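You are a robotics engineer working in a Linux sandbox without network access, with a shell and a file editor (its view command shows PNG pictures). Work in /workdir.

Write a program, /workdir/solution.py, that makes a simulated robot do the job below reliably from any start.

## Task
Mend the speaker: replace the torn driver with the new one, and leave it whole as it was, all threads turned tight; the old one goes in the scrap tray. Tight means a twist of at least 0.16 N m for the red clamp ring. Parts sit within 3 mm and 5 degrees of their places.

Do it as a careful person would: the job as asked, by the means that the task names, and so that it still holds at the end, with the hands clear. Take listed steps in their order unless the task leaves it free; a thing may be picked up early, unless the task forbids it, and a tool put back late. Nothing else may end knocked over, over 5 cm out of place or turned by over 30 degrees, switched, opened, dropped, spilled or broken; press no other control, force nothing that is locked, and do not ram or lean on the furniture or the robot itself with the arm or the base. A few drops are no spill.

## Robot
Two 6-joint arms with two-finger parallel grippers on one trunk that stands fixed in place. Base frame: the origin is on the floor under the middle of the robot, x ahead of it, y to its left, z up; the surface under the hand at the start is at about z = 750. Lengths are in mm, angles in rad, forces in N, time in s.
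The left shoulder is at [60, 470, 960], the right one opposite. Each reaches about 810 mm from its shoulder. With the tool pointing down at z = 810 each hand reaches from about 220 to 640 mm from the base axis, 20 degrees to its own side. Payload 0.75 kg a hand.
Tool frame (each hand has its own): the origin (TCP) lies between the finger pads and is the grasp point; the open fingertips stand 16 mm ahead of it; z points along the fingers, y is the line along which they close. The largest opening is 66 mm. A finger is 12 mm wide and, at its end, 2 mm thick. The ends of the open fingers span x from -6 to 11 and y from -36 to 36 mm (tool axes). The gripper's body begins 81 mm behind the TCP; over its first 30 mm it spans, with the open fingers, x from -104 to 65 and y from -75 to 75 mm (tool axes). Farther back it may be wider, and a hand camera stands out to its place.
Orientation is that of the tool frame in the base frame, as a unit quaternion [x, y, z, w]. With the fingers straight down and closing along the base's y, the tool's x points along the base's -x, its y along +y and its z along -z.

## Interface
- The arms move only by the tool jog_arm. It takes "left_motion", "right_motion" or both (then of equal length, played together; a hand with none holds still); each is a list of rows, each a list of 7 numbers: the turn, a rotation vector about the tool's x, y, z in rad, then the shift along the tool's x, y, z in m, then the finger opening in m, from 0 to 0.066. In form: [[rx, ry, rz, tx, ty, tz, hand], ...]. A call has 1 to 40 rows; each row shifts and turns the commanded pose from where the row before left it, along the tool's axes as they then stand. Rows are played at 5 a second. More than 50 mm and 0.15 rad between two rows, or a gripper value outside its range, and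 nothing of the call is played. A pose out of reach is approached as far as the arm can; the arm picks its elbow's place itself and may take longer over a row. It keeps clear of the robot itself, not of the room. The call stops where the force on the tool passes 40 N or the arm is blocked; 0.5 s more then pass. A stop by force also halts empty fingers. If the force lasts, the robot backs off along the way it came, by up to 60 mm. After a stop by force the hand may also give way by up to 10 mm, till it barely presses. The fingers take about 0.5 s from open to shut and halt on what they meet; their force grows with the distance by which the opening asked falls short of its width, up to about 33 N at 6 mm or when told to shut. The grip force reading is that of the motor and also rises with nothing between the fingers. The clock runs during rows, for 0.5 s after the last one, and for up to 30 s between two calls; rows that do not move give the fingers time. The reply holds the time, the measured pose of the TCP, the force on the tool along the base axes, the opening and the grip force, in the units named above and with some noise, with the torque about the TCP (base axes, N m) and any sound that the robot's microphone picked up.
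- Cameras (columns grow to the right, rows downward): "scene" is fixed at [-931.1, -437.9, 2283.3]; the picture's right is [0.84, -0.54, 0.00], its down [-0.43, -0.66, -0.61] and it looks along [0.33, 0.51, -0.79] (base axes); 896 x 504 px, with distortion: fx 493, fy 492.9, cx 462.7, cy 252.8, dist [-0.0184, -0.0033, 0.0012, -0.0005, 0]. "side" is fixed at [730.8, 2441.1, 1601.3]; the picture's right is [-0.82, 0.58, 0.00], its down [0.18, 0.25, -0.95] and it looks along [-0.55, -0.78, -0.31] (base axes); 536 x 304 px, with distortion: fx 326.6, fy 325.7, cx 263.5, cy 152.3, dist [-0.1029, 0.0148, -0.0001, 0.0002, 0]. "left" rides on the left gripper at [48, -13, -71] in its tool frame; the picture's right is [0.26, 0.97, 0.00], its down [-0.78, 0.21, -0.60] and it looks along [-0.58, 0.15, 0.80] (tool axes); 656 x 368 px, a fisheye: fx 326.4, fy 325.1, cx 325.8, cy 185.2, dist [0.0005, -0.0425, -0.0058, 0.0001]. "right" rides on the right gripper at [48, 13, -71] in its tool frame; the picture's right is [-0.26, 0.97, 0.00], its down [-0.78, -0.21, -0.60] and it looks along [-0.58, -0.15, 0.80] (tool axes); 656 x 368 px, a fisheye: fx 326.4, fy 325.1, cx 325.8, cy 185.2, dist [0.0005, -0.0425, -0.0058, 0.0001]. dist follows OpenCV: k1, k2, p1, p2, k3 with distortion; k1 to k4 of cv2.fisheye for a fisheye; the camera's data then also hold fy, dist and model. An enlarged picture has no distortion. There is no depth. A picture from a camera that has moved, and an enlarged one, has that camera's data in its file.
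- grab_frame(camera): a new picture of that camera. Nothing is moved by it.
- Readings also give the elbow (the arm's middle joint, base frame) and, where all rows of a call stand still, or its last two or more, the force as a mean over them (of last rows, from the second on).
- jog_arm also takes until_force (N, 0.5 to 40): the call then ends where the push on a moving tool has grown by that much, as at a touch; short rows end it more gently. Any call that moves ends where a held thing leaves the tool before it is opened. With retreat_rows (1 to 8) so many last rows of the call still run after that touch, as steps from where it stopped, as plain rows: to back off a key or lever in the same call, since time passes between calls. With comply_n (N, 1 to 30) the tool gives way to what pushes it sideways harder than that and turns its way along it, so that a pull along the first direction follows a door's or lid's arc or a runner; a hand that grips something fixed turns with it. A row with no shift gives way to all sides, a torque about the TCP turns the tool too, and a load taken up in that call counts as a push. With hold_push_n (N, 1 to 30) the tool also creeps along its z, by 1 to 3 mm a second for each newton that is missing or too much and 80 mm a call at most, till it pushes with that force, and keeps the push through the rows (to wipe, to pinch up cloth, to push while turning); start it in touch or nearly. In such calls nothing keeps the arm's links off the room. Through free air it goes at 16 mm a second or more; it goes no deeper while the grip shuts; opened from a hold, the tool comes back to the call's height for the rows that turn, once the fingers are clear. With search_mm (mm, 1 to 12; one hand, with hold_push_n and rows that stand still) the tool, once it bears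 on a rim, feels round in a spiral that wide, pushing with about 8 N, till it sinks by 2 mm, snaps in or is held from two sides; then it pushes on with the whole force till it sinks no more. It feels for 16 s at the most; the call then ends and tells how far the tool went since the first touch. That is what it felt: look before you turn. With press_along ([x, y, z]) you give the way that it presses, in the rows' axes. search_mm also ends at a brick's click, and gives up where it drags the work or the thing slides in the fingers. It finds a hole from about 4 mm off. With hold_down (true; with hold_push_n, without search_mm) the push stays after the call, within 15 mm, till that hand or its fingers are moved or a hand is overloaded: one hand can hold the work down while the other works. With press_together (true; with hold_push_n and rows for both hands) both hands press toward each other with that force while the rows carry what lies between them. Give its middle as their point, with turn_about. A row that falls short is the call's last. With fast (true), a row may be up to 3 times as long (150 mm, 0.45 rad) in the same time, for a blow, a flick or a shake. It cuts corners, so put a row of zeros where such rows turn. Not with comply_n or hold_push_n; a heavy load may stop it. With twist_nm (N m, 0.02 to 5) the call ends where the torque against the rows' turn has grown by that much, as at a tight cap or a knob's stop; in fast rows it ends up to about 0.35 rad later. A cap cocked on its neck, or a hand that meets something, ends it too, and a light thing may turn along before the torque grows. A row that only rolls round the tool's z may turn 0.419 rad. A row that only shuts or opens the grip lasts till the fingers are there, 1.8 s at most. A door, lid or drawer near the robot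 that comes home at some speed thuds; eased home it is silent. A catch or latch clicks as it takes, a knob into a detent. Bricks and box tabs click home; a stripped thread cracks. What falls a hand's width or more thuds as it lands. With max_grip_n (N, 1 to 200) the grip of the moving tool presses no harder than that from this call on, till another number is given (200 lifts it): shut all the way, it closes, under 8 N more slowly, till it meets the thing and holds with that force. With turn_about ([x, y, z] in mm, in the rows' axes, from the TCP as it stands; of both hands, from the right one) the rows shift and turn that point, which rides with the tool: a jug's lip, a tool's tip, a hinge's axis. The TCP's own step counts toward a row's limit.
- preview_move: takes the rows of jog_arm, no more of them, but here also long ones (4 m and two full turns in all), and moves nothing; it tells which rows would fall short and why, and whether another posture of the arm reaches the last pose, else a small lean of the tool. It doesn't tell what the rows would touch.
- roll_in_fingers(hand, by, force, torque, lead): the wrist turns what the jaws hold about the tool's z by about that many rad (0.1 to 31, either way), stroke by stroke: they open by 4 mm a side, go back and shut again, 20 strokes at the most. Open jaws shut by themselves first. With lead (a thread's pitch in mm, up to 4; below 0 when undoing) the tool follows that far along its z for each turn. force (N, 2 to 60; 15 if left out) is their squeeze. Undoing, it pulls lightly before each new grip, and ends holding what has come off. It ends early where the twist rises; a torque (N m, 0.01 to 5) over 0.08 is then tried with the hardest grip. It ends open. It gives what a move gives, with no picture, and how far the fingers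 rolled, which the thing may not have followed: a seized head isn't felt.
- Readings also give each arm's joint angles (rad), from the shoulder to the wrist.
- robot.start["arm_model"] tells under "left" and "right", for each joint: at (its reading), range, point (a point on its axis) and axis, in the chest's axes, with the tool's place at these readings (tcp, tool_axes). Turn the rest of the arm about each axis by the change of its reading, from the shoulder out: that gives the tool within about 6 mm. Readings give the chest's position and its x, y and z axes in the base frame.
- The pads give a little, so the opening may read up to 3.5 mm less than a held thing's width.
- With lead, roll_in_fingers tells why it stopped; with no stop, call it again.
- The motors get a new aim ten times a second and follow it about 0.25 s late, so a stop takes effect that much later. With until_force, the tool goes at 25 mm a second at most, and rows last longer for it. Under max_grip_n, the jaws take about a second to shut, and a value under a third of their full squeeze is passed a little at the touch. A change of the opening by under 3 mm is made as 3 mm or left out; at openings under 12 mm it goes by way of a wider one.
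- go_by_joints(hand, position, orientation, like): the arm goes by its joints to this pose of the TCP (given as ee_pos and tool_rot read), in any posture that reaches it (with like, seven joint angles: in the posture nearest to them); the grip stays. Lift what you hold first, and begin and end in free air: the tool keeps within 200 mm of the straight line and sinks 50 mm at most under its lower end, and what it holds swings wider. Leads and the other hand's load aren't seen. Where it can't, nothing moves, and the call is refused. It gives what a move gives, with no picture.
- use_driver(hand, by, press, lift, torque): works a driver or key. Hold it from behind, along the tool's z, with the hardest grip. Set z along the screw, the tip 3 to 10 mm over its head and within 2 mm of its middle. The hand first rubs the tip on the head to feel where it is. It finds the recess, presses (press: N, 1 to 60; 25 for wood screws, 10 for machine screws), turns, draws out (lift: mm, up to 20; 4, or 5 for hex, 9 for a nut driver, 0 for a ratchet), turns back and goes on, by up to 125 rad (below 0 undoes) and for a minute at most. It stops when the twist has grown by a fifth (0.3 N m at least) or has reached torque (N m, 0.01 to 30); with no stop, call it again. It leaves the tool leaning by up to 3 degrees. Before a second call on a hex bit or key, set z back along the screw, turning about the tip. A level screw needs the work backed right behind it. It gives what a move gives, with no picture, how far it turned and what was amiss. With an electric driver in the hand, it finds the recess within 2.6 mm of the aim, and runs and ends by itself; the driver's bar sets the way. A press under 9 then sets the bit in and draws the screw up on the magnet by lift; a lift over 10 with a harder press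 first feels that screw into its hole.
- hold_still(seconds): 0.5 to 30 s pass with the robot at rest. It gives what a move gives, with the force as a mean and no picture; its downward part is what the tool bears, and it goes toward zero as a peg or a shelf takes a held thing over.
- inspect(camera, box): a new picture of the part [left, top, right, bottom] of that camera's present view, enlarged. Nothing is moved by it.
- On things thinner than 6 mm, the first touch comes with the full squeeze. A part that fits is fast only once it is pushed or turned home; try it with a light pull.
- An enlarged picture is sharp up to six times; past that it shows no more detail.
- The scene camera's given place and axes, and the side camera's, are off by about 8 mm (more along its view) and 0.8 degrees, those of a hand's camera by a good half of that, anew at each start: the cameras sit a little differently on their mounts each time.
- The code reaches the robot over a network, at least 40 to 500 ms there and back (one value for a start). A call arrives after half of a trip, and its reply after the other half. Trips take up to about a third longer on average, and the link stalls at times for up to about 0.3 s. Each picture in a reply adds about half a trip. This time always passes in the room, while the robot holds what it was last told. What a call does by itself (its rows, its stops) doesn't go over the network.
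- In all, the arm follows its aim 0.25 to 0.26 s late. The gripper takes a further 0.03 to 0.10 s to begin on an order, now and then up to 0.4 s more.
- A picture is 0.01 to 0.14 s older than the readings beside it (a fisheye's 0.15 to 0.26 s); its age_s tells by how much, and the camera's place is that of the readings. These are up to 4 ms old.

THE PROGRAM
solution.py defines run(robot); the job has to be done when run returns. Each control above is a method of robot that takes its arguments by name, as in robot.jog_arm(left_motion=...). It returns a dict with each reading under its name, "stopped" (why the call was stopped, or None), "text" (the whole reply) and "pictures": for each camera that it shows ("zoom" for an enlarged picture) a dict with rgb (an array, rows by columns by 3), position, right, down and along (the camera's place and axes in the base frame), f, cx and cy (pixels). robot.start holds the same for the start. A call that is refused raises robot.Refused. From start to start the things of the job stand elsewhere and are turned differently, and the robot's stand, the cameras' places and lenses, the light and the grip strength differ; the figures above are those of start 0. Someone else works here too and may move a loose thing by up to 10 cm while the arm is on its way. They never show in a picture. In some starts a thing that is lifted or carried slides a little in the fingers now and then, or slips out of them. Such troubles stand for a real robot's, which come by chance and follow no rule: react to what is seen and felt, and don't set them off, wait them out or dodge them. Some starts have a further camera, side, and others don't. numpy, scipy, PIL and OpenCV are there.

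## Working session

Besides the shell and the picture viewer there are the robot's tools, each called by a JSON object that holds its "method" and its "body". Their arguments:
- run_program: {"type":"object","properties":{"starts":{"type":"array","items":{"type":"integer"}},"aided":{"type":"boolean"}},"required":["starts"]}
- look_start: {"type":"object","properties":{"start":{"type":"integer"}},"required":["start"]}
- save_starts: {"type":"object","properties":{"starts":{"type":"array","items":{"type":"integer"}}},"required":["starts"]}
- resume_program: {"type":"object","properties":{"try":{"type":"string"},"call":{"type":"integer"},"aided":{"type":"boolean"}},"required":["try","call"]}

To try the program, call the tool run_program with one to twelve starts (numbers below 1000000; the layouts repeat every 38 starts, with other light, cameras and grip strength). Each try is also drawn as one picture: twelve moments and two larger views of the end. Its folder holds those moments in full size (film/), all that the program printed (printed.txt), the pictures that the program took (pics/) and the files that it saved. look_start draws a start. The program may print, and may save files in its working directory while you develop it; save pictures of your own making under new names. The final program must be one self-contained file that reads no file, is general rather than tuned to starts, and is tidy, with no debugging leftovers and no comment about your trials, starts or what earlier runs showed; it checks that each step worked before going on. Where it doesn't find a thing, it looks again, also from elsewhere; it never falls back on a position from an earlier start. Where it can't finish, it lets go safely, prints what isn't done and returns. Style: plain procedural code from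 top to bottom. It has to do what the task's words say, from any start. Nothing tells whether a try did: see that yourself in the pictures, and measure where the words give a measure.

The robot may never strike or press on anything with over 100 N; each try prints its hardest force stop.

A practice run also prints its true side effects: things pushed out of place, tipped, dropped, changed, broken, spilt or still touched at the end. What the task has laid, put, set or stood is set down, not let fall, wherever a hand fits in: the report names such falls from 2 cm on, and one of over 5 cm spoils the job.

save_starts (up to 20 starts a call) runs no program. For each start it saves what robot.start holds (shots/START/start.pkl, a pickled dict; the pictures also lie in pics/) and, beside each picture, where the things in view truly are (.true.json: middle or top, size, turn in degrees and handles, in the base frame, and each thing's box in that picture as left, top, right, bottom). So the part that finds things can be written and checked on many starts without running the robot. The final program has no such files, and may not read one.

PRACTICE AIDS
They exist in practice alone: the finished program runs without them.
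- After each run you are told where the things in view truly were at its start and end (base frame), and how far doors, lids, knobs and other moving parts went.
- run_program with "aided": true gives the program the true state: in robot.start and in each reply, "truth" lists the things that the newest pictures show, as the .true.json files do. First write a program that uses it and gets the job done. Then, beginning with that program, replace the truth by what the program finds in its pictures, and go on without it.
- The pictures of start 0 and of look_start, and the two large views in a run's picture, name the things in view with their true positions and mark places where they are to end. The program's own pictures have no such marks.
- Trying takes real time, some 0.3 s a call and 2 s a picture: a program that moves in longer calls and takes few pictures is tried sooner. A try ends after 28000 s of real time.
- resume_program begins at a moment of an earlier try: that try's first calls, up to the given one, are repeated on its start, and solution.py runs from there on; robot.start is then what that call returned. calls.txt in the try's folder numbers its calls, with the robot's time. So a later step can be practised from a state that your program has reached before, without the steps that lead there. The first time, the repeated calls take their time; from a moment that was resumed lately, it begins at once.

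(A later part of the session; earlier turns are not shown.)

```bash
cd /workdir; ls; cat build.sh; cat src/a_geom.py src/b_move.py
```

```text
base.py
build.sh
cam.py
dev.py
e1.py
e2.py
e3.py
fit1.py
fit2.py
fit3.py
fit4.py
fit5.py
fit6.py
kin.py
last.sh
mont.py
off.py
old
pics
runs
shots
solution.py
src
start0
tmp
view.py
vis.py
x1.py
x2.py
x3.py
x4.py
x5.py
x6.py
x7.py
x_common.py
#!/bin/sh
cat src/a_geom.py src/b_move.py src/c_vis.py dev.py "$@" > solution.py
"""Mend the speaker: grille off, clamp ring off, driver swapped, ring tight, grille on.

Lengths are in mm, angles in rad; poses are 4 x 4 matrices in the base frame.
"""
import cv2
import numpy as np
from scipy.spatial import ConvexHull
from scipy.spatial.transform import Rotation

HANDS = ("left", "right")
SIDE = {"left": 1, "right": -1}
OTHER = {"left": "right", "right": "left"}
UP = np.array([0.0, 0.0, 1.0])
MAT = 757.0      # height of the work mat
TRAVEL = 865.0   # from this height on an empty hand passes over everything on the mat

ROBOT = {}       # the robot and its newest readings
ARM = {}         # per hand: kinematics, calibration, last command, what it holds
PLACE = {}       # per thing: the pose of the middle of its top face


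# ---------------------------------------------------------------- geometry

def rot(v):
    return cv2.Rodrigues(np.asarray(v, float))[0]


def rotvec(R):
    return Rotation.from_matrix(R[:3, :3]).as_rotvec()


def frame(R=np.eye(3), t=(0, 0, 0)):
    T = np.eye(4)
    T[:3, :3], T[:3, 3] = R, t
    return T


def shift(x, y, z):
    return frame(t=(x, y, z))


def upright(x, y, z, yaw=0.0):
    return frame(rot([0, 0, yaw]), (x, y, z))


def inv(T):
    return frame(T[:3, :3].T, -T[:3, :3].T @ T[:3, 3])


def put(T, points):
    return np.asarray(points, float) @ T[:3, :3].T + T[:3, 3]


def nudge(x):
    return frame(rot(x[3:6]), x[:3])


def gap_between(A, B):
    """The shift and turn that lead from pose A to pose B, in A's axes."""
    D = inv(A) @ B
    return np.r_[D[:3, 3], rotvec(D)]


def yaw_of(T):
    return np.arctan2(T[1, 0], T[0, 0])


def tilt_of(T):
    return np.arccos(np.clip(T[2, 2], -1, 1))


def wrap(angle):
    return (angle + np.pi) % (2 * np.pi) - np.pi


def tool(position, heading, lean=0.0):
    """Fingers down, the camera looking toward heading; lean tips the fingers that way too."""
    return frame(rot([0, 0, heading]) @ np.diag([-1.0, 1, -1]) @ rot([0, -lean, 0]), position)


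def raised(T, by):
    return shift(0, 0, by) @ T


def aloft(T):
    return raised(T, max(0.0, TRAVEL - T[2, 3]))


def level(T):
    return upright(*T[:3, 3], yaw_of(T))


def distance(A, B):
    return np.linalg.norm(A[:2, 3] - B[:2, 3])


def between(A, B, s):
    R = A[:3, :3] @ rot(s * rotvec(A[:3, :3].T @ B[:3, :3]))
    return frame(R, (1 - s) * A[:3, 3] + s * B[:3, 3])


# ---------------------------------------------------------------- kinematics

JOINTS = [0, 1, 3, 4, 5, 6]
MOUNT = {"left": frame(rot([-0.544, -0.4183, 1.2641]), (48, -12.8, -70.7)),
         "right": frame(rot([-0.4484, -0.5822, 1.759]), (48, 12.8, -70.7))}


def square_up(R):
    U, _, Vt = np.linalg.svd(np.asarray(R, float))
    return U @ Vt


def forward(hand, q):
    """The tool's pose and its Jacobian at these joint angles."""
    arm = ARM[hand]
    R, t = np.eye(3), np.zeros(3)
    points, axes = np.zeros((6, 3)), np.zeros((6, 3))
    for j in range(6):
        points[j], axes[j] = R @ arm["point"][j] + t, R @ arm["axis"][j]
        R = R @ rot(arm["axis"][j] * (q[j] - arm["at"][j]))
        t = points[j] - R @ arm["point"][j]
    T = frame(R, t) @ arm["tool"]
    return T, np.vstack([np.cross(axes, T[:3, 3] - points).T, axes.T])


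def true_tool(hand, q, fault=None):
    """Where the tool really is at these motor angles, given the joints' offsets and sag."""
    fault = ARM[hand]["fault"] if fault is None else fault
    return forward(hand, q + fault[:6] + fault[6:12] * forward(hand, q)[1][2] / 500)


def true_camera(hand, q, fault=None):
    fault = ARM[hand]["fault"] if fault is None else fault
    return true_tool(hand, q, fault)[0] @ ARM[hand]["mount"] @ nudge(fault[12:])


def solve(hand, goal, q, model=true_tool):
    """The motor angles near q that bring the tool to goal, and by how much they miss it."""
    q, scale = np.array(q, float), np.array([1, 1, 1, 200, 200, 200])
    low, high = ARM[hand]["range"].T
    for _ in range(40):
        T, J = model(hand, q)
        miss = scale * np.r_[goal[:3, 3] - T[:3, 3], rotvec(goal[:3, :3] @ T[:3, :3].T)]
        if np.linalg.norm(miss) < 0.01:
            break
        J = J * scale[:, None]
        step = np.linalg.solve(J.T @ J + 4 * np.eye(6), J.T @ miss)
        q = np.clip(q + step * min(1, 0.4 / np.abs(step).max()), low + 0.03, high - 0.03)
    return q, np.linalg.norm(miss)


def stretch(hand, goal):
    """How far the wrist is from the shoulder."""
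    return np.linalg.norm(put(goal, [0, 0, -200]) - ARM[hand]["point"][1])


def bearing(hand, T):
    """The direction from the shoulder to a pose."""
    x, y = T[:2, 3] - ARM[hand]["point"][0, :2]
    return np.arctan2(y, x)


def posture(hand, goal):
    """The elbow-up, unflipped posture for a pose, or None if it is out of easy reach."""
    if not 230 < stretch(hand, goal) < 596:
        return None
    radial = bearing(hand, goal @ shift(0, 0, -200))
    twist = wrap(np.arctan2(-goal[0, 1], goal[1, 1]) - radial)
    seed = [radial * ARM[hand]["axis"][0][2], 0.55, 1.2, 0, 1.3, SIDE[hand] * np.clip(twist, -2.9, 2.9)]
    q, miss = solve(hand, goal, seed)
    return q if miss < 0.1 and 0.25 < q[4] < 2.1 and abs(q[3]) < 1.6 and abs(q[5]) < 2.9 else None


# ---------------------------------------------------------------- moving
# The joints are soft and stick. Each is commanded a little ahead of where it is to go.

PLAY = np.array([[-3, 3], [-32, 11], [-8, 8], [-3, 4], [-7, 2], [-4, 5]]) / 1000  # backward, forward
STIFFNESS = np.array([90, 200, 200, 12, 40, 11.0])                                # N m per rad


def read(reply):
    """Note a reply's readings."""
    ROBOT["reply"] = reply
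    for hand, arm in ARM.items():
        q = np.array(reply[hand + "_joint angles"])[JOINTS]
        T, J = forward(hand, q)
        miss = np.array(reply[hand + "_ee_pos"]) - T[:3, 3]
        arm["q"] = q + J[:3].T @ np.linalg.solve(J[:3] @ J[:3].T + 150.0 ** 2 * np.eye(3), miss)
        arm["width"] = reply[hand + "_finger_gap"]
    return reply


def set_up(robot):
    start = robot.start
    for store in (ROBOT, ARM, PLACE):
        store.clear()
    ROBOT.update(robot=robot, lens={hand: start["pictures"][hand] for hand in HANDS}, sightings=[])
    chest = np.array([0, 0, start["chest position"][2]])
    for hand in HANDS:
        model = start["arm_model"][hand]
        axis = np.array(model["axis"])[JOINTS]
        ARM[hand] = {"at": np.array(model["at"])[JOINTS], "range": np.array(model["range"])[JOINTS],
                     "point": np.array(model["point"])[JOINTS] + chest,
                     "axis": axis / np.linalg.norm(axis, axis=1)[:, None],
                     "tool": frame(square_up(model["tool_axes"]).T, model["tcp"] + chest),
                     "fault": np.zeros(18), "mount": MOUNT[hand], "play": PLAY.copy(),
                     "opening": 66.0, "holds": None, "grasp": None, "parked": False}
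    read(start)
    for arm in ARM.values():
        arm["order"] = arm["q"].copy()


def where(hand):
    return true_tool(hand, ARM[hand]["q"])[0]


def play(hand, orders, **options):
    """Play a list of commanded joint angles."""
    arm = ARM[hand]
    arm["parked"] = False
    for first in range(0, len(orders), 40):
        poses = [forward(hand, q)[0] for q in [arm["order"], *orders[first:first + 40]]]
        steps = [gap_between(a, b) for a, b in zip(poses, poses[1:])]
        rows = [[*step[3:].tolist(), *(step[:3] / 1000).tolist(), arm["opening"] / 1000] for step in steps]
        reply = read(ROBOT["robot"].jog_arm(**{hand + "_motion": rows}, **options))
        if reply["stopped"]:
            arm["order"] = arm["q"].copy()
            break
        arm["order"] = orders[first:first + 40][-1]
    return reply


def follow(hand, path, free=True):
    """Make the joints follow a path in spite of their friction; in free air, learn that friction."""
    arm = ARM[hand]
    low, high = arm["play"].T
    orders, way, rest = [], np.zeros(6), path[0]
    for q in path[1:]:
        moving = np.abs(q - rest) > 0.0005
        way, rest = np.where(moving, np.sign(q - rest), way), np.where(moving, q, rest)
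        lead = (low + high) / 2 + way * (high - low) / 2
        orders += [rest + lead] if orders else [path[0] + lead, rest + lead]
    reply = play(hand, orders + orders[-1:])
    for j in np.flatnonzero(way) if free and not reply["stopped"] else ():
        end = int(way[j] > 0)
        change = 0.7 * np.clip(rest[j] - arm["q"][j], -0.015, 0.015)
        arm["play"][j, end] += change
        if arm["play"][j, 1] - arm["play"][j, 0] < 0.5 * np.ptp(PLAY[j]):
            arm["play"][j, 1 - end] += change
    arm["play"] = np.clip(arm["play"], PLAY - 0.03, PLAY + 0.03)
    return reply


def move(hand, *goals, step=20.0, free=True):
    """Go along straight lines through these poses."""
    path, T = [ARM[hand]["q"]], where(hand)
    for goal in goals:
        gap = gap_between(T, goal)
        count = int(max(np.linalg.norm(gap[:3]) / step, np.linalg.norm(gap[3:]) / 0.09)) + 1
        for k in range(1, count + 1):
            path.append(solve(hand, between(T, goal, k / count), path[-1])[0])
        T = goal
    return follow(hand, path, free)


def settle(hand, goal, within):
    """Correct a free hand until it is at the goal; small shifts are left to the three big joints."""
    for _ in range(7):
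        q = ARM[hand]["q"]
        T, J = true_tool(hand, q)
        miss = goal[:3, 3] - T[:3, 3]
        if np.linalg.norm(gap_between(T, goal)[3:]) > 0.012:
            move(hand, goal, step=5)
        elif np.linalg.norm(miss * [1, 1, 0.6]) > within:
            follow(hand, [q, q + np.r_[np.linalg.solve(J[:3, :3], miss), 0, 0, 0]])
        else:
            break


def swing(hand, goal):
    """Go to a pose joint by joint, through free air."""
    start, end = ARM[hand]["q"], posture(hand, goal)
    if end is None:
        raise RuntimeError("a pose is out of the %s hand's reach" % hand)
    count = 2
    while True:
        path = list(np.linspace(start, end, count))
        poses = [forward(hand, q)[0] for q in path]
        steps = np.array([gap_between(a, b) for a, b in zip(poses, poses[1:])])
        excess = np.linalg.norm(steps.reshape(-1, 2, 3) / [[25], [0.12]], axis=2).max()
        if excess <= 1:
            return follow(hand, path)
        count = int(count * excess) + 1


def travel(hand, goal):
    """Take an empty hand up, over and down to a pose."""
    if where(hand)[2, 3] < TRAVEL - 10:
        move(hand, aloft(where(hand)), step=12)
    swing(hand, aloft(goal))
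    if goal[2, 3] < TRAVEL:
        move(hand, goal, step=12)


def park(hand):
    if not ARM[hand]["parked"]:
        travel(hand, tool((340, SIDE[hand] * 330, 960), -SIDE[hand] * 0.4))
        ARM[hand]["parked"] = True


def relax(hand):
    """Command the middle of each joint's play: the hand stays put and bears on nothing."""
    arm = ARM[hand]
    order = arm["q"] + arm["play"].mean(1)
    return play(hand, [(arm["order"] + order) / 2, order])


def bear_down(hand, force):
    """Press straight down on what the hand touches."""
    arm = ARM[hand]
    J = forward(hand, arm["q"])[1]
    way = np.sign(np.linalg.solve(J, [0, 0, -1, 0, 0, 0])) * [0, 1, 0, 0, 0, 0]
    order = arm["q"] + arm["play"].mean(1) + way * np.ptp(arm["play"], axis=1) / 2 - force * J[2] / 1000 / STIFFNESS
    return play(hand, list(np.linspace(arm["order"], order, 5)[1:]) + [order])


def grip(hand, opening):
    ARM[hand]["opening"] = float(opening)
    play(hand, [ARM[hand]["order"]])
    return ARM[hand]["width"]


def roll(hand, angle, step, **options):
    """Roll the wrist alone to this angle; above 0 lies anticlockwise, seen from above."""
    arm = ARM[hand]
    order = np.r_[arm["order"][:5], angle * roll_sense(hand)]
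    count = int(abs(order[5] - arm["order"][5]) / step) + 1
    return play(hand, list(np.linspace(arm["order"], order, count + 1)[1:]) + [order], **options)


def roll_sense(hand):
    return np.sign(forward(hand, ARM[hand]["q"])[1][5, 5])


def rolled(hand):
    return ARM[hand]["q"][5] * roll_sense(hand)
```

```bash
cd /workdir; cat src/c_vis.py src/d_find.py
```

```text
# ---------------------------------------------------------------- pictures

def pixels(picture, X):
    """Pixels of points given in the camera's axes."""
    X = np.atleast_2d(X)
    if picture.get("model") == "fisheye":
        r = np.hypot(X[:, 0], X[:, 1]) + 1e-9
        angle = np.arctan2(r, X[:, 2])
        scale = angle * np.polyval([*picture["dist"][::-1], 1], angle ** 2) / r
    else:
        scale = 1 / np.maximum(X[:, 2], 1e-3)
    return np.c_[picture["cx"] + picture["f"] * X[:, 0] * scale,
                 picture["cy"] + picture.get("fy", picture["f"]) * X[:, 1] * scale]


def sample(image, uv):
    uv = uv.astype(np.float32)
    return cv2.remap(image, uv[..., 0], uv[..., 1], cv2.INTER_LINEAR, borderMode=cv2.BORDER_REPLICATE)


def unseen(picture, uv):
    """Which pixels lie outside the picture or behind the hand."""
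    size = np.array(picture["hidden"].shape[::-1])
    outside = ((uv < 2) | (uv > size - 3)).any(-1)
    outside |= np.hypot(uv[..., 0] - picture["cx"], uv[..., 1] - picture["cy"]) > 0.98 * picture["f"]
    return outside | (sample(picture["hidden"], uv) > 0)


def finger_corners(width, side):
    corners = np.array([[9.1, 0, 16], [-0.95, 0, 16], [9.1, 1.5, 16.25], [-0.95, 1.5, 16.25],
                        [13.65, 2.8, -14], [-11.2, 2.8, -14], [15.05, 15.05, -14], [-9.2, 15.05, -14]])
    return (corners + [0, width / 2, 0]) * [1, side, 1]


def cover(picture, points):
    """Mark what lies behind the hull of these points (camera's axes) as hidden."""
    s = np.linspace(0, 1, 6)[:, None, None, None]
    X = (points[:, None] * s + points[None] * (1 - s)).reshape(-1, 3)
    uv = np.clip(pixels(picture, X[X[:, 2] > 8]), -3000, 3000).astype(np.int32)
    if len(uv) > 2:
        hull = cv2.convexHull(uv)
        cv2.fillConvexPoly(picture["hidden"], hull, 1)
        cv2.polylines(picture["hidden"], [hull], True, 1, 5)


def develop(picture, hand, fingers=True):
    arm = ARM[hand]
    picture = dict(picture, hand=hand, q=arm["q"].copy())
    picture["soft"] = cv2.GaussianBlur(picture["rgb"].astype(np.float32), (0, 0), 0.8)
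    picture["hidden"] = np.zeros(picture["rgb"].shape[:2], np.uint8)
    for side in (1, -1) if fingers else ():
        corners = finger_corners(arm["width"], side)
        corners[4:] += 1.3 * (corners[4:] - corners[:4])
        cover(picture, put(inv(arm["mount"]), corners))
    return picture


def eye(picture):
    return true_camera(picture["hand"], picture["q"])


def photo(hand):
    return develop(ROBOT["robot"].grab_frame(camera=hand)["pictures"][hand], hand)


# ---------------------------------------------------------------- fitting outlines
# An outline is a table of edge samples: point, tangent, outward direction, and the
# mix of red, green and blue that grows from inside to outside.

def straight(a, b, outward, colour, step=2.0, trim=1.5):
    a, b = np.array(a, float), np.array(b, float)
    length = np.linalg.norm(b - a)
    trim = min(trim, length / 3)
    s = np.linspace(trim, length - trim, max(2, int(length / step)))[:, None] / length
    return np.hstack([a + (b - a) * s, np.tile([*(b - a) / length, *outward, *colour], (len(s), 1))])


def circle(radius, colour, count=60):
    angle = np.arange(count) * 2 * np.pi / count
    out = np.c_[np.cos(angle), np.sin(angle), 0 * angle]
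    return np.hstack([out * radius, np.cross(UP, out), out, np.tile(colour, (count, 1))])


def rectangle(a, b, colour, trim=2.5):
    return np.vstack([straight([-a, s * b, 0], [a, s * b, 0], [0, s, 0], colour, trim=trim) for s in (1, -1)]
                     + [straight([s * a, -b, 0], [s * a, b, 0], [s, 0, 0], colour, trim=trim) for s in (1, -1)])


def silhouette(corners, viewer, colour, step=2.0, trim=1.5, open_end=()):
    rays = corners - viewer
    ahead = (rays / np.linalg.norm(rays, axis=1)[:, None]).mean(0)
    across = np.linalg.svd(ahead[None])[2][1:]
    ring = ConvexHull(rays @ across.T / (rays @ ahead)[:, None]).vertices
    parts = []
    for i, j in zip(ring, np.roll(ring, -1)):
        if i not in open_end or j not in open_end:
            normal = np.cross(rays[i], rays[j])
            normal *= -np.sign(normal @ ahead) / np.linalg.norm(normal)
            parts.append(straight(corners[i], corners[j], normal, colour, step, trim))
    return np.vstack(parts)


def find_edges(picture, T, outline, reach, least):
    """For each sample: the strongest edge across it within reach (mm), its normal, whether found, whether in view."""
    X = put(T, outline[:, :3])
    uv = pixels(picture, X)
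    along = pixels(picture, put(T, outline[:, :3] + 0.05 * outline[:, 3:6])) - uv
    along /= np.linalg.norm(along, axis=1)[:, None] + 1e-12
    normal = np.c_[along[:, 1], -along[:, 0]]
    outward = pixels(picture, put(T, outline[:, :3] + 0.05 * outline[:, 6:9])) - uv
    normal *= np.where((outward * normal).sum(1) < 0, -1, 1)[:, None]
    half = int(np.ceil(max(2.5, reach * picture["f"] / np.median(np.linalg.norm(X, axis=1))))) + 2
    steps = np.arange(-half, half + 1)
    spots = uv[:, None] + steps[None, :, None] * normal[:, None]
    colours = sum(sample(picture["soft"], spots + k * along[:, None]) for k in range(-2, 3)) / 5
    slope = np.gradient((colours * outline[:, None, 9:12]).sum(2), axis=1)
    blind = unseen(picture, spots)
    k = np.argmax((np.where(blind, 0, slope) * (1 - 0.5 * (steps / half) ** 2))[:, 1:-1], 1) + 1
    i = np.arange(len(k))
    a, b, c = slope[i, k - 1], slope[i, k], slope[i, k + 1]
    in_view = ~blind[:, half] & (X[:, 2] > 5)
    found = in_view & (b >= least) & (b >= a) & (b >= c) & ~blind[i, k]
    offset = steps[k] + 0.5 * (a - c) / np.minimum(a - 2 * b + c, -1e-6)
    return uv + offset[:, None] * normal, normal, found, in_view


def fit(picture, guess, shape, reaches, doubt, least=2.0, prior=None):
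    """Fit a shape (a function of the viewer's place that gives its outline); poses are in the camera's axes."""
    T, prior = guess, guess if prior is None else prior
    hold = np.asarray(doubt, float) ** -2
    for reach in reaches:
        outline = shape(inv(T)[:3, 3])
        edges, normal, found, in_view = find_edges(picture, T, outline, reach, least)
        if found.sum() < 12:
            return {"pose": T, "match": 0.0, "shown": 0.0, "outline": outline}
        points, edges, normal = outline[found, :3], edges[found], normal[found]
        per_mm = picture["f"] / np.median(np.linalg.norm(put(T, points), axis=1))
        for share in (0.5, 0.35, 0.25, 0.2, 0.15, 0.15):
            r, *moved = [((pixels(picture, put(T @ nudge(d), points)) - edges) * normal).sum(1)
                         for d in np.vstack([np.zeros(6), 1e-4 * np.eye(6)])]
            J = (np.array(moved) - r).T / 1e-4
            width = max(0.5, share * reach * per_mm)
            weight = (1 + (r / width) ** 2) ** -2 / (2 * width) ** 2
            firmness = J.T @ (J * weight[:, None])
            T = T @ nudge(-np.linalg.solve(firmness + np.diag(hold),
                                           J.T @ (weight * r) + hold * gap_between(prior, T)))
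    close = np.abs(r) < max(1.0, 0.35 * per_mm)
    return {"pose": T, "match": close.sum() / in_view.sum(), "shown": in_view.mean(),
            "firmness": firmness, "outline": outline}


def find_mount(picture):
    """Find the camera's true place on the hand from the fingers' outlines."""
    hand = picture["hand"]

    def fingers(viewer):
        return np.vstack([silhouette(finger_corners(ARM[hand]["width"], side), viewer, (0.33, 0.33, 0.33),
                                     0.7, 0.7, (4, 5, 6, 7)) for side in (1, -1)])

    given = inv(MOUNT[hand])
    fits = [fit(picture, given @ shift(x, y, 0), fingers, (6, 4, 2, 1, 0.5), [5] * 3 + [0.006] * 3, prior=given)
            for x in (0, -6, 6) for y in (0, -6, 6)]
    best = max(fits, key=lambda f: f["match"])
    if best["match"] > 0.6:
        ARM[hand]["mount"] = inv(best["pose"])
    return best["match"]


# ---------------------------------------------------------------- calibration
# A hand's fault holds six joint offsets, six sags and what is left of its camera's misplacement.

FAULT_SIZE = np.array([0.02, 0.02, 0.02, 0.06, 0.03, 0.06, 1e-5, 0.01, 0.01, 0.01, 0.01, 1e-5,
                       0.3, 0.3, 0.3, 0.004, 0.004, 0.004])
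SIGHT_NOISE = np.array([0.25, 0.25, 0.3, 0.002, 0.002, 0.002])


def spot_pose(spot):
    return upright(spot[0], spot[1], MAT + HEIGHT["speaker"], spot[2])


def add_sighting(picture, result, spot):
    """Note a sighting of the closed speaker, which stands at spot (x, y, yaw)."""
    spread = np.linalg.inv(result["firmness"] * 4 + np.diag([1e-4] * 3 + [1e-2] * 3)) + np.diag(SIGHT_NOISE ** 2)
    ROBOT["sightings"].append({"hand": picture["hand"], "q": picture["q"], "pose": result["pose"], "spot": spot,
                               "weight": np.linalg.cholesky(np.linalg.inv(spread)).T})


def adjust():
    """Fit both arms' faults and the speaker's spots to all sightings."""
    spots = {id(sight["spot"]): sight["spot"] for sight in ROBOT["sightings"]}
    hold = np.r_[FAULT_SIZE, FAULT_SIZE, np.tile([1e3, 1e3, 10], len(spots))] ** -2
    for rounds in range(7):
        normal, pull = np.diag(hold), np.zeros(len(hold))
        pull[:36] = hold[:36] * np.r_[ARM["left"]["fault"], ARM["right"]["fault"]]
        for sight in ROBOT["sightings"]:
            r, J = sight_error(sight)
            first = 36 + 3 * list(spots).index(id(sight["spot"]))
            columns = np.r_[18 * HANDS.index(sight["hand"]) + np.arange(18), first + np.arange(3)]
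            trust = 1 if rounds < 3 else 1 / (1 + r @ r / 30)
            normal[np.ix_(columns, columns)] += trust * J.T @ J
            pull[columns] += trust * J.T @ r
        step = -np.linalg.solve(normal, pull)
        for k, hand in enumerate(HANDS):
            ARM[hand]["fault"] = ARM[hand]["fault"] + step[18 * k:18 * k + 18]
        for k, spot in enumerate(spots.values()):
            spot += step[36 + 3 * k:39 + 3 * k]


def sight_error(sight):
    """A sighting's weighted error, and how the hand's fault and the thing's place change it."""
    hand, q = sight["hand"], sight["q"]
    T, J = true_tool(hand, q)
    camera, thing = true_camera(hand, q), spot_pose(sight["spot"])
    R, view = thing[:3, :3], camera[:3, :3]
    joints = np.vstack([J[:3] + np.cross(J[3:].T, thing[:3, 3] - T[:3, 3]).T, J[3:]])
    mount = np.block([[view, np.cross(view.T, thing[:3, 3] - camera[:3, 3]).T], [np.zeros((3, 3)), view]])
    moves = np.hstack([-joints, -joints * J[2] / 500, -mount, np.eye(6)[:, [0, 1, 5]]])
    moves = np.vstack([R.T @ moves[:3], R.T @ moves[3:]])
    return sight["weight"] @ gap_between(camera @ sight["pose"], thing), sight["weight"] @ moves


# ---------------------------------------------------------------- the things

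HALF = {"speaker": (60, 30), "housing": (60, 30), "grille": (60, 30), "tray": (50, 40),
        "ring": (23, 23), "old driver": (18, 18), "new driver": (18, 18)}
HEIGHT = {"speaker": 56, "housing": 30, "grille": 26, "tray": 22, "ring": 18.5, "old driver": 24, "new driver": 24}
ROUND = ("ring", "old driver", "new driver")
BOSS = -22.0                             # the threaded boss lies this far along the housing
DRIVER_SEAT = shift(BOSS, 0, 19)         # seats: where a part's top lies, from the top of what takes it
RING_SEAT = shift(BOSS, 0, 21.5)
THREAD_START = shift(BOSS, 0, 26.3)
GRILLE_SEAT = shift(0, 0, 26)
TRAY_SEAT = shift(0, 0, 6)
AREA = (250, 650, -460, 360)             # the part of the table that is searched: x from, to, y from, to


def outline(name, viewer):
    """The edges of a thing's top face as they show from a viewer's place."""
    if name == "ring":
        return np.vstack([circle(22.8, (-1, 1, 0)), circle(15.8, (1, -1, 0))])
    if name in ROUND:
        return np.vstack([circle(17.95, (-1, 0, 0)), circle(15.95, (0.33, 0.33, 0.33))])
    if name == "tray":
        return rectangle(50, 40, (-1, 0, 0), trim=8)
    edges = rectangle(60, 30, (-1, 0, 0))
    if name == "housing":
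        facing = ((viewer - edges[:, :3]) * edges[:, 6:9]).sum(1) > 0
        edges[:, 9:] = np.where(facing[:, None], (-0.7, -0.3, 0), (-1, 1, 0))
        rays = (viewer - edges[:, :3]) / max(viewer[2], 30)
        passes = [np.hypot(*(edges[:, :2] + z * rays[:, :2] - [BOSS, 0]).T) for z in (10, 22)]
        edges = edges[np.minimum(*passes) > 24]
    return edges


def corners(name):
    """Points round a thing's top and foot."""
    a, b = HALF[name]
    rim = circle(a, UP, 16)[:, :3] if name in ROUND else rectangle(a, b, UP, trim=0)[::4, :3]
    rim = rim if name in ROUND else np.vstack([rim, [[x, y, 0] for x in (a, -a) for y in (b, -b)]])
    return np.vstack([rim, rim - HEIGHT[name] * UP])


def tint(picture, pose, radius, z=0.0):
    """The median colour on a circle about a thing's axis."""
    uv = pixels(picture, put(pose, circle(radius, UP, 24)[:, :3] + z * UP))
    return np.median(sample(picture["soft"], uv[None])[0], axis=0) + 1


def right_colour(picture, name, pose):
    if name == "ring":
        red, green, blue = tint(picture, pose, 19.3)
        return red > 1.6 * max(green, blue)
    if name in ROUND:
        cone, surround, rim = tint(picture, pose, 9, -2), tint(picture, pose, 14.5), tint(picture, pose, 17)
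        yellow = cone[2] / cone[0] < 0.5 * rim[2] / rim[0]
        return cone[0] > 1.2 * surround[0] and yellow == (name == "new driver")
    red, green, blue = tint(picture, pose, 22)
    return red > 1.5 * blue if name == "tray" else name == "housing" or 0.65 * green < red < 1.8 * blue


def proposals(picture, name, z):
    """The likeliest poses of a thing whose top lies at this height, anywhere in a picture."""
    grid = np.mgrid[AREA[0]:AREA[1]:2, AREA[2]:AREA[3]:2, z:z + 1][..., 0].transpose(1, 2, 0)
    uv = pixels(picture, put(inv(eye(picture)), grid.reshape(-1, 3))).reshape(*grid.shape[:2], 2)
    dx, dy = np.gradient(sample(picture["soft"], uv), axis=(0, 1))
    blur = 0.6 if name in ROUND else 1.2
    cos, sin, total = [cv2.GaussianBlur(a.sum(2), (0, 0), blur) for a in (dx * dx - dy * dy, 2 * dx * dy, dx * dx + dy * dy)]
    weight = (~unseen(picture, uv) / (total + 20)).astype(np.float32)
    edges = outline(name, 1000 * UP)
    yaws = [0.0] if name in ROUND else np.arange(-np.pi, 0, np.pi / 45)
    scores = []
    for yaw in yaws:
        cells = tuple(np.round(put(upright(0, 0, 0, yaw), edges[:, :3])[:, :2] / 2 + 35).astype(int).T)
        angle = 2 * (np.arctan2(edges[:, 7], edges[:, 6]) + yaw)
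        score = 0
        for field, values in ((cos, np.cos(angle)), (sin, np.sin(angle))):
            kernel = np.zeros((71, 71), np.float32)
            np.add.at(kernel, cells, values / len(edges))
            score = score + cv2.filter2D(field * weight, -1, kernel, borderType=cv2.BORDER_CONSTANT)
        scores.append(score)
    best, turn = np.max(scores, axis=0), np.argmax(scores, axis=0)
    peaks = np.argwhere((best == cv2.dilate(best, np.ones((5, 5)))) & (best > 0.15))
    peaks = sorted(peaks, key=lambda p: -best[tuple(p)])[:8]
    return [upright(*grid[i, j], yaws[turn[i, j]]) for i, j in peaks]


def match(picture, name, guess, doubt):
    """Fit a thing near a guessed pose. The result's "place" is its pose in the base frame."""
    camera = eye(picture)
    reaches = (3, 2, 1.2, 0.8) if name in ROUND else (7, 4, 2, 1, 0.7)
    doubt = [*doubt[:5], 1e-4 if name in ROUND else doubt[5]]
    result = fit(picture, inv(camera) @ guess, lambda viewer: outline(name, viewer), reaches, doubt,
                 1.5 if name == "housing" else 2.5)
    result["place"] = camera @ result["pose"]
    if result["shown"] < 0.45 or not right_colour(picture, name, result["pose"]):
        result["match"] = 0.0
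    return result


def detect(picture, name, guess=None, rough=False):
    """Find a standing thing in a picture, near a guess or elsewhere; rough is for an uncalibrated arm."""
    heights = [MAT + HEIGHT[name]] if guess is None else [guess[2, 3]]
    heights += [MAT + HEIGHT[name]] * (abs(heights[0] - MAT - HEIGHT[name]) > 10)
    doubt = [20, 20, 20, 0.1, 0.1, 0.1] if rough else [10, 10, 4, 0.008, 0.008, 0.1]

    def tried(start):
        result = match(picture, name, start, doubt)
        place = result["place"]
        twins = [n for n in PLACE if n != name and HALF[n] == HALF[name] and distance(PLACE[n], place) < 15]
        if abs(place[2, 3] - start[2, 3]) > (40 if rough else 10) or tilt_of(place) > 0.2 or twins:
            result["match"] = 0.0
        return result

    results = [] if guess is None else [tried(guess)]
    if not results or results[0]["match"] < 0.8:
        results += [tried(start) for z in heights for start in proposals(picture, name, z)]
    best = max(results, key=lambda r: r["match"] * r["shown"] ** 0.3, default=None)
    if best is None or best["match"] < 0.6:
        return None
    if guess is not None and abs(wrap(yaw_of(best["place"]) - yaw_of(guess))) > np.pi / 2:
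        best["pose"], best["place"] = [best[key] @ upright(0, 0, 0, np.pi) for key in ("pose", "place")]
    return best


def see(hand, name, picture=None):
    """Take a picture from where the hand is and note a standing thing's place. Tells whether it showed."""
    picture = picture or photo(hand)
    arm = ARM[hand]
    if arm["holds"]:
        picture = dict(picture, hidden=picture["hidden"].copy())
        cover(picture, put(inv(arm["mount"]) @ arm["grasp"], corners(arm["holds"])))
    result = detect(picture, name, PLACE.get(name))
    if result:
        PLACE[name] = level(result["place"])
    return result is not None


def see_held(hand, picture=None):
    """Measure how the held thing sits in the fingers. Tells whether it showed."""
    arm = ARM[hand]
    picture = picture or photo(hand)
    doubt = [6, 1.5, 6, 0.02, 0.02, 0.02]
    best = None
    for dx, dz, tilt in [(0, 0, 0)] + [(x, z, t) for t in (0, -0.2, 0.2) for z in (0, 4) for x in (0, -4, 4)]:
        start = where(hand) @ shift(dx, 0, dz + 14) @ frame(rot([0, tilt, 0])) @ shift(0, 0, -14) @ arm["grasp"]
        result = match(picture, arm["holds"], start, doubt[:1] * 3 + doubt[3:])
        best = result if best is None or result["match"] > best["match"] else best
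        if best["match"] > 0.85:
            break
    if best["match"] > 0.6:
        arm["grasp"] = inv(where(hand)) @ best["place"]
    return best["match"] > 0.6


def viewpoint(hand, name, heading, lean=0.0, away=None):
    """A pose from which the hand's camera has a thing in plain view, leaning as far as the reach asks."""
    away = away or (175 if name in ROUND else 200)
    radial = bearing(hand, PLACE[name])
    for extra in np.arange(0, 0.9, 0.1):
        T = tool((0, 0, 0), heading + max(0, 2 * extra - 0.6) * wrap(radial - heading), lean + extra)
        camera = PLACE[name][:3, 3] - (away + 100 * extra) * T[:3, :3] @ [-0.46, 0.11 * SIDE[hand], 0.88]
        T[:3, 3] = camera - T[:3, :3] @ MOUNT[hand][:3, 3]
        if stretch(hand, aloft(T)) < 585 and posture(hand, aloft(T)) is not None:
            return aloft(T)
    return None


def look_at(hand, name, heading=None):
    """Go and look at a thing. Tells whether it showed."""
    T = viewpoint(hand, name, bearing(hand, PLACE[name]) if heading is None else heading)
    if T is None:
        return False
    park(OTHER[hand])
    travel(hand, T)
    return see(hand, name)


# Overview poses for the left hand (x, y, z, heading, lean); the right hand's are mirrored.
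OVERVIEWS = [(310, 230, 1060, -0.2, 0), (440, 230, 1040, -0.2, 0), (330, 140, 960, -0.3, 0.1),
             (400, 300, 950, -1.2, 0.2), (300, 260, 950, 0, 0), (450, 180, 940, -0.6, 0)]


def overviews(count=len(OVERVIEWS)):
    """Pictures of the mat from one pose after the other."""
    for first in range(0, count, 2):
        for hand in HANDS:
            if not ARM[hand]["holds"]:
                park(OTHER[hand])
                for x, y, z, heading, lean in OVERVIEWS[first:first + 2]:
                    travel(hand, tool((x, SIDE[hand] * y, z), SIDE[hand] * heading, lean))
                    yield photo(hand)


def locate(name, pictures=(), rough=False):
    """Find a thing anywhere on the mat: in these pictures, else in new ones."""
    results = [detect(picture, name, PLACE.get(name), rough) for picture in pictures]
    results = [result for result in results if result]
    for picture in () if results else overviews():
        results = [result for result in [detect(picture, name, PLACE.get(name), rough)] if result]
        if results:
            break
    if not results:
        raise RuntimeError("the %s is nowhere to be seen" % name)
    place = level(max(results, key=lambda r: r["match"] * r["shown"] / np.linalg.norm(r["pose"][:3, 3]))["place"])
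    PLACE[name] = raised(place, MAT + HEIGHT[name] - place[2, 3]) if rough else place


def calibrate(hand):
    """Look at the closed speaker from several sides to learn the arm's faults. Gives the pictures."""
    pictures, spot = [], None
    views = [(0, 0.1, 240), (0.9, 0.1, 200), (-0.9, 0.1, 200), (0, 0.35, 190), (-0.4, -0.1, 170), (0.4, 0.2, 260)]
    park(OTHER[hand])
    for turn, lean, away in 2 * views:
        T = viewpoint(hand, "speaker", bearing(hand, PLACE["speaker"]) + turn, lean, away)
        if T is None:
            continue
        travel(hand, T)
        picture = photo(hand)
        result = detect(picture, "speaker", PLACE["speaker"], rough=True)
        if result is None:
            locate("speaker", rough=True)
            continue
        if spot is None or distance(result["place"], spot_pose(spot)) > 8 + 12 / len(pictures):
            spot = np.r_[result["place"][:2, 3], yaw_of(result["place"])]
        add_sighting(picture, result, spot)
        adjust()
        PLACE["speaker"] = spot_pose(spot)
        pictures.append(picture)
        if sum(sight["spot"] is spot for sight in ROBOT["sightings"]) == 5:
            return pictures
    raise RuntimeError("the %s camera cannot make out the speaker" % hand)


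def survey():
    """Calibrate both arms, find the things and map the bare mat."""
    for hand in HANDS:
        find_mount(develop(ROBOT["lens"][hand], hand, fingers=False))
    pictures = list(overviews(2))
    locate("speaker", pictures, rough=True)
    for hand in HANDS[::-1]:
        pictures += calibrate(hand)
    first, last = [[s["spot"] for s in ROBOT["sightings"] if s["hand"] == hand][-1] for hand in HANDS[::-1]]
    if distance(spot_pose(first), spot_pose(last)) < 30 and abs(wrap(first[2] - last[2])) < 0.08:
        for sight in ROBOT["sightings"]:
            sight["spot"] = last if sight["spot"] is first else sight["spot"]
        adjust()
    PLACE["speaker"] = spot_pose(last)
    locate("new driver", pictures[:4])
    locate("tray", pictures[:4])
    map_mat(pictures)
```

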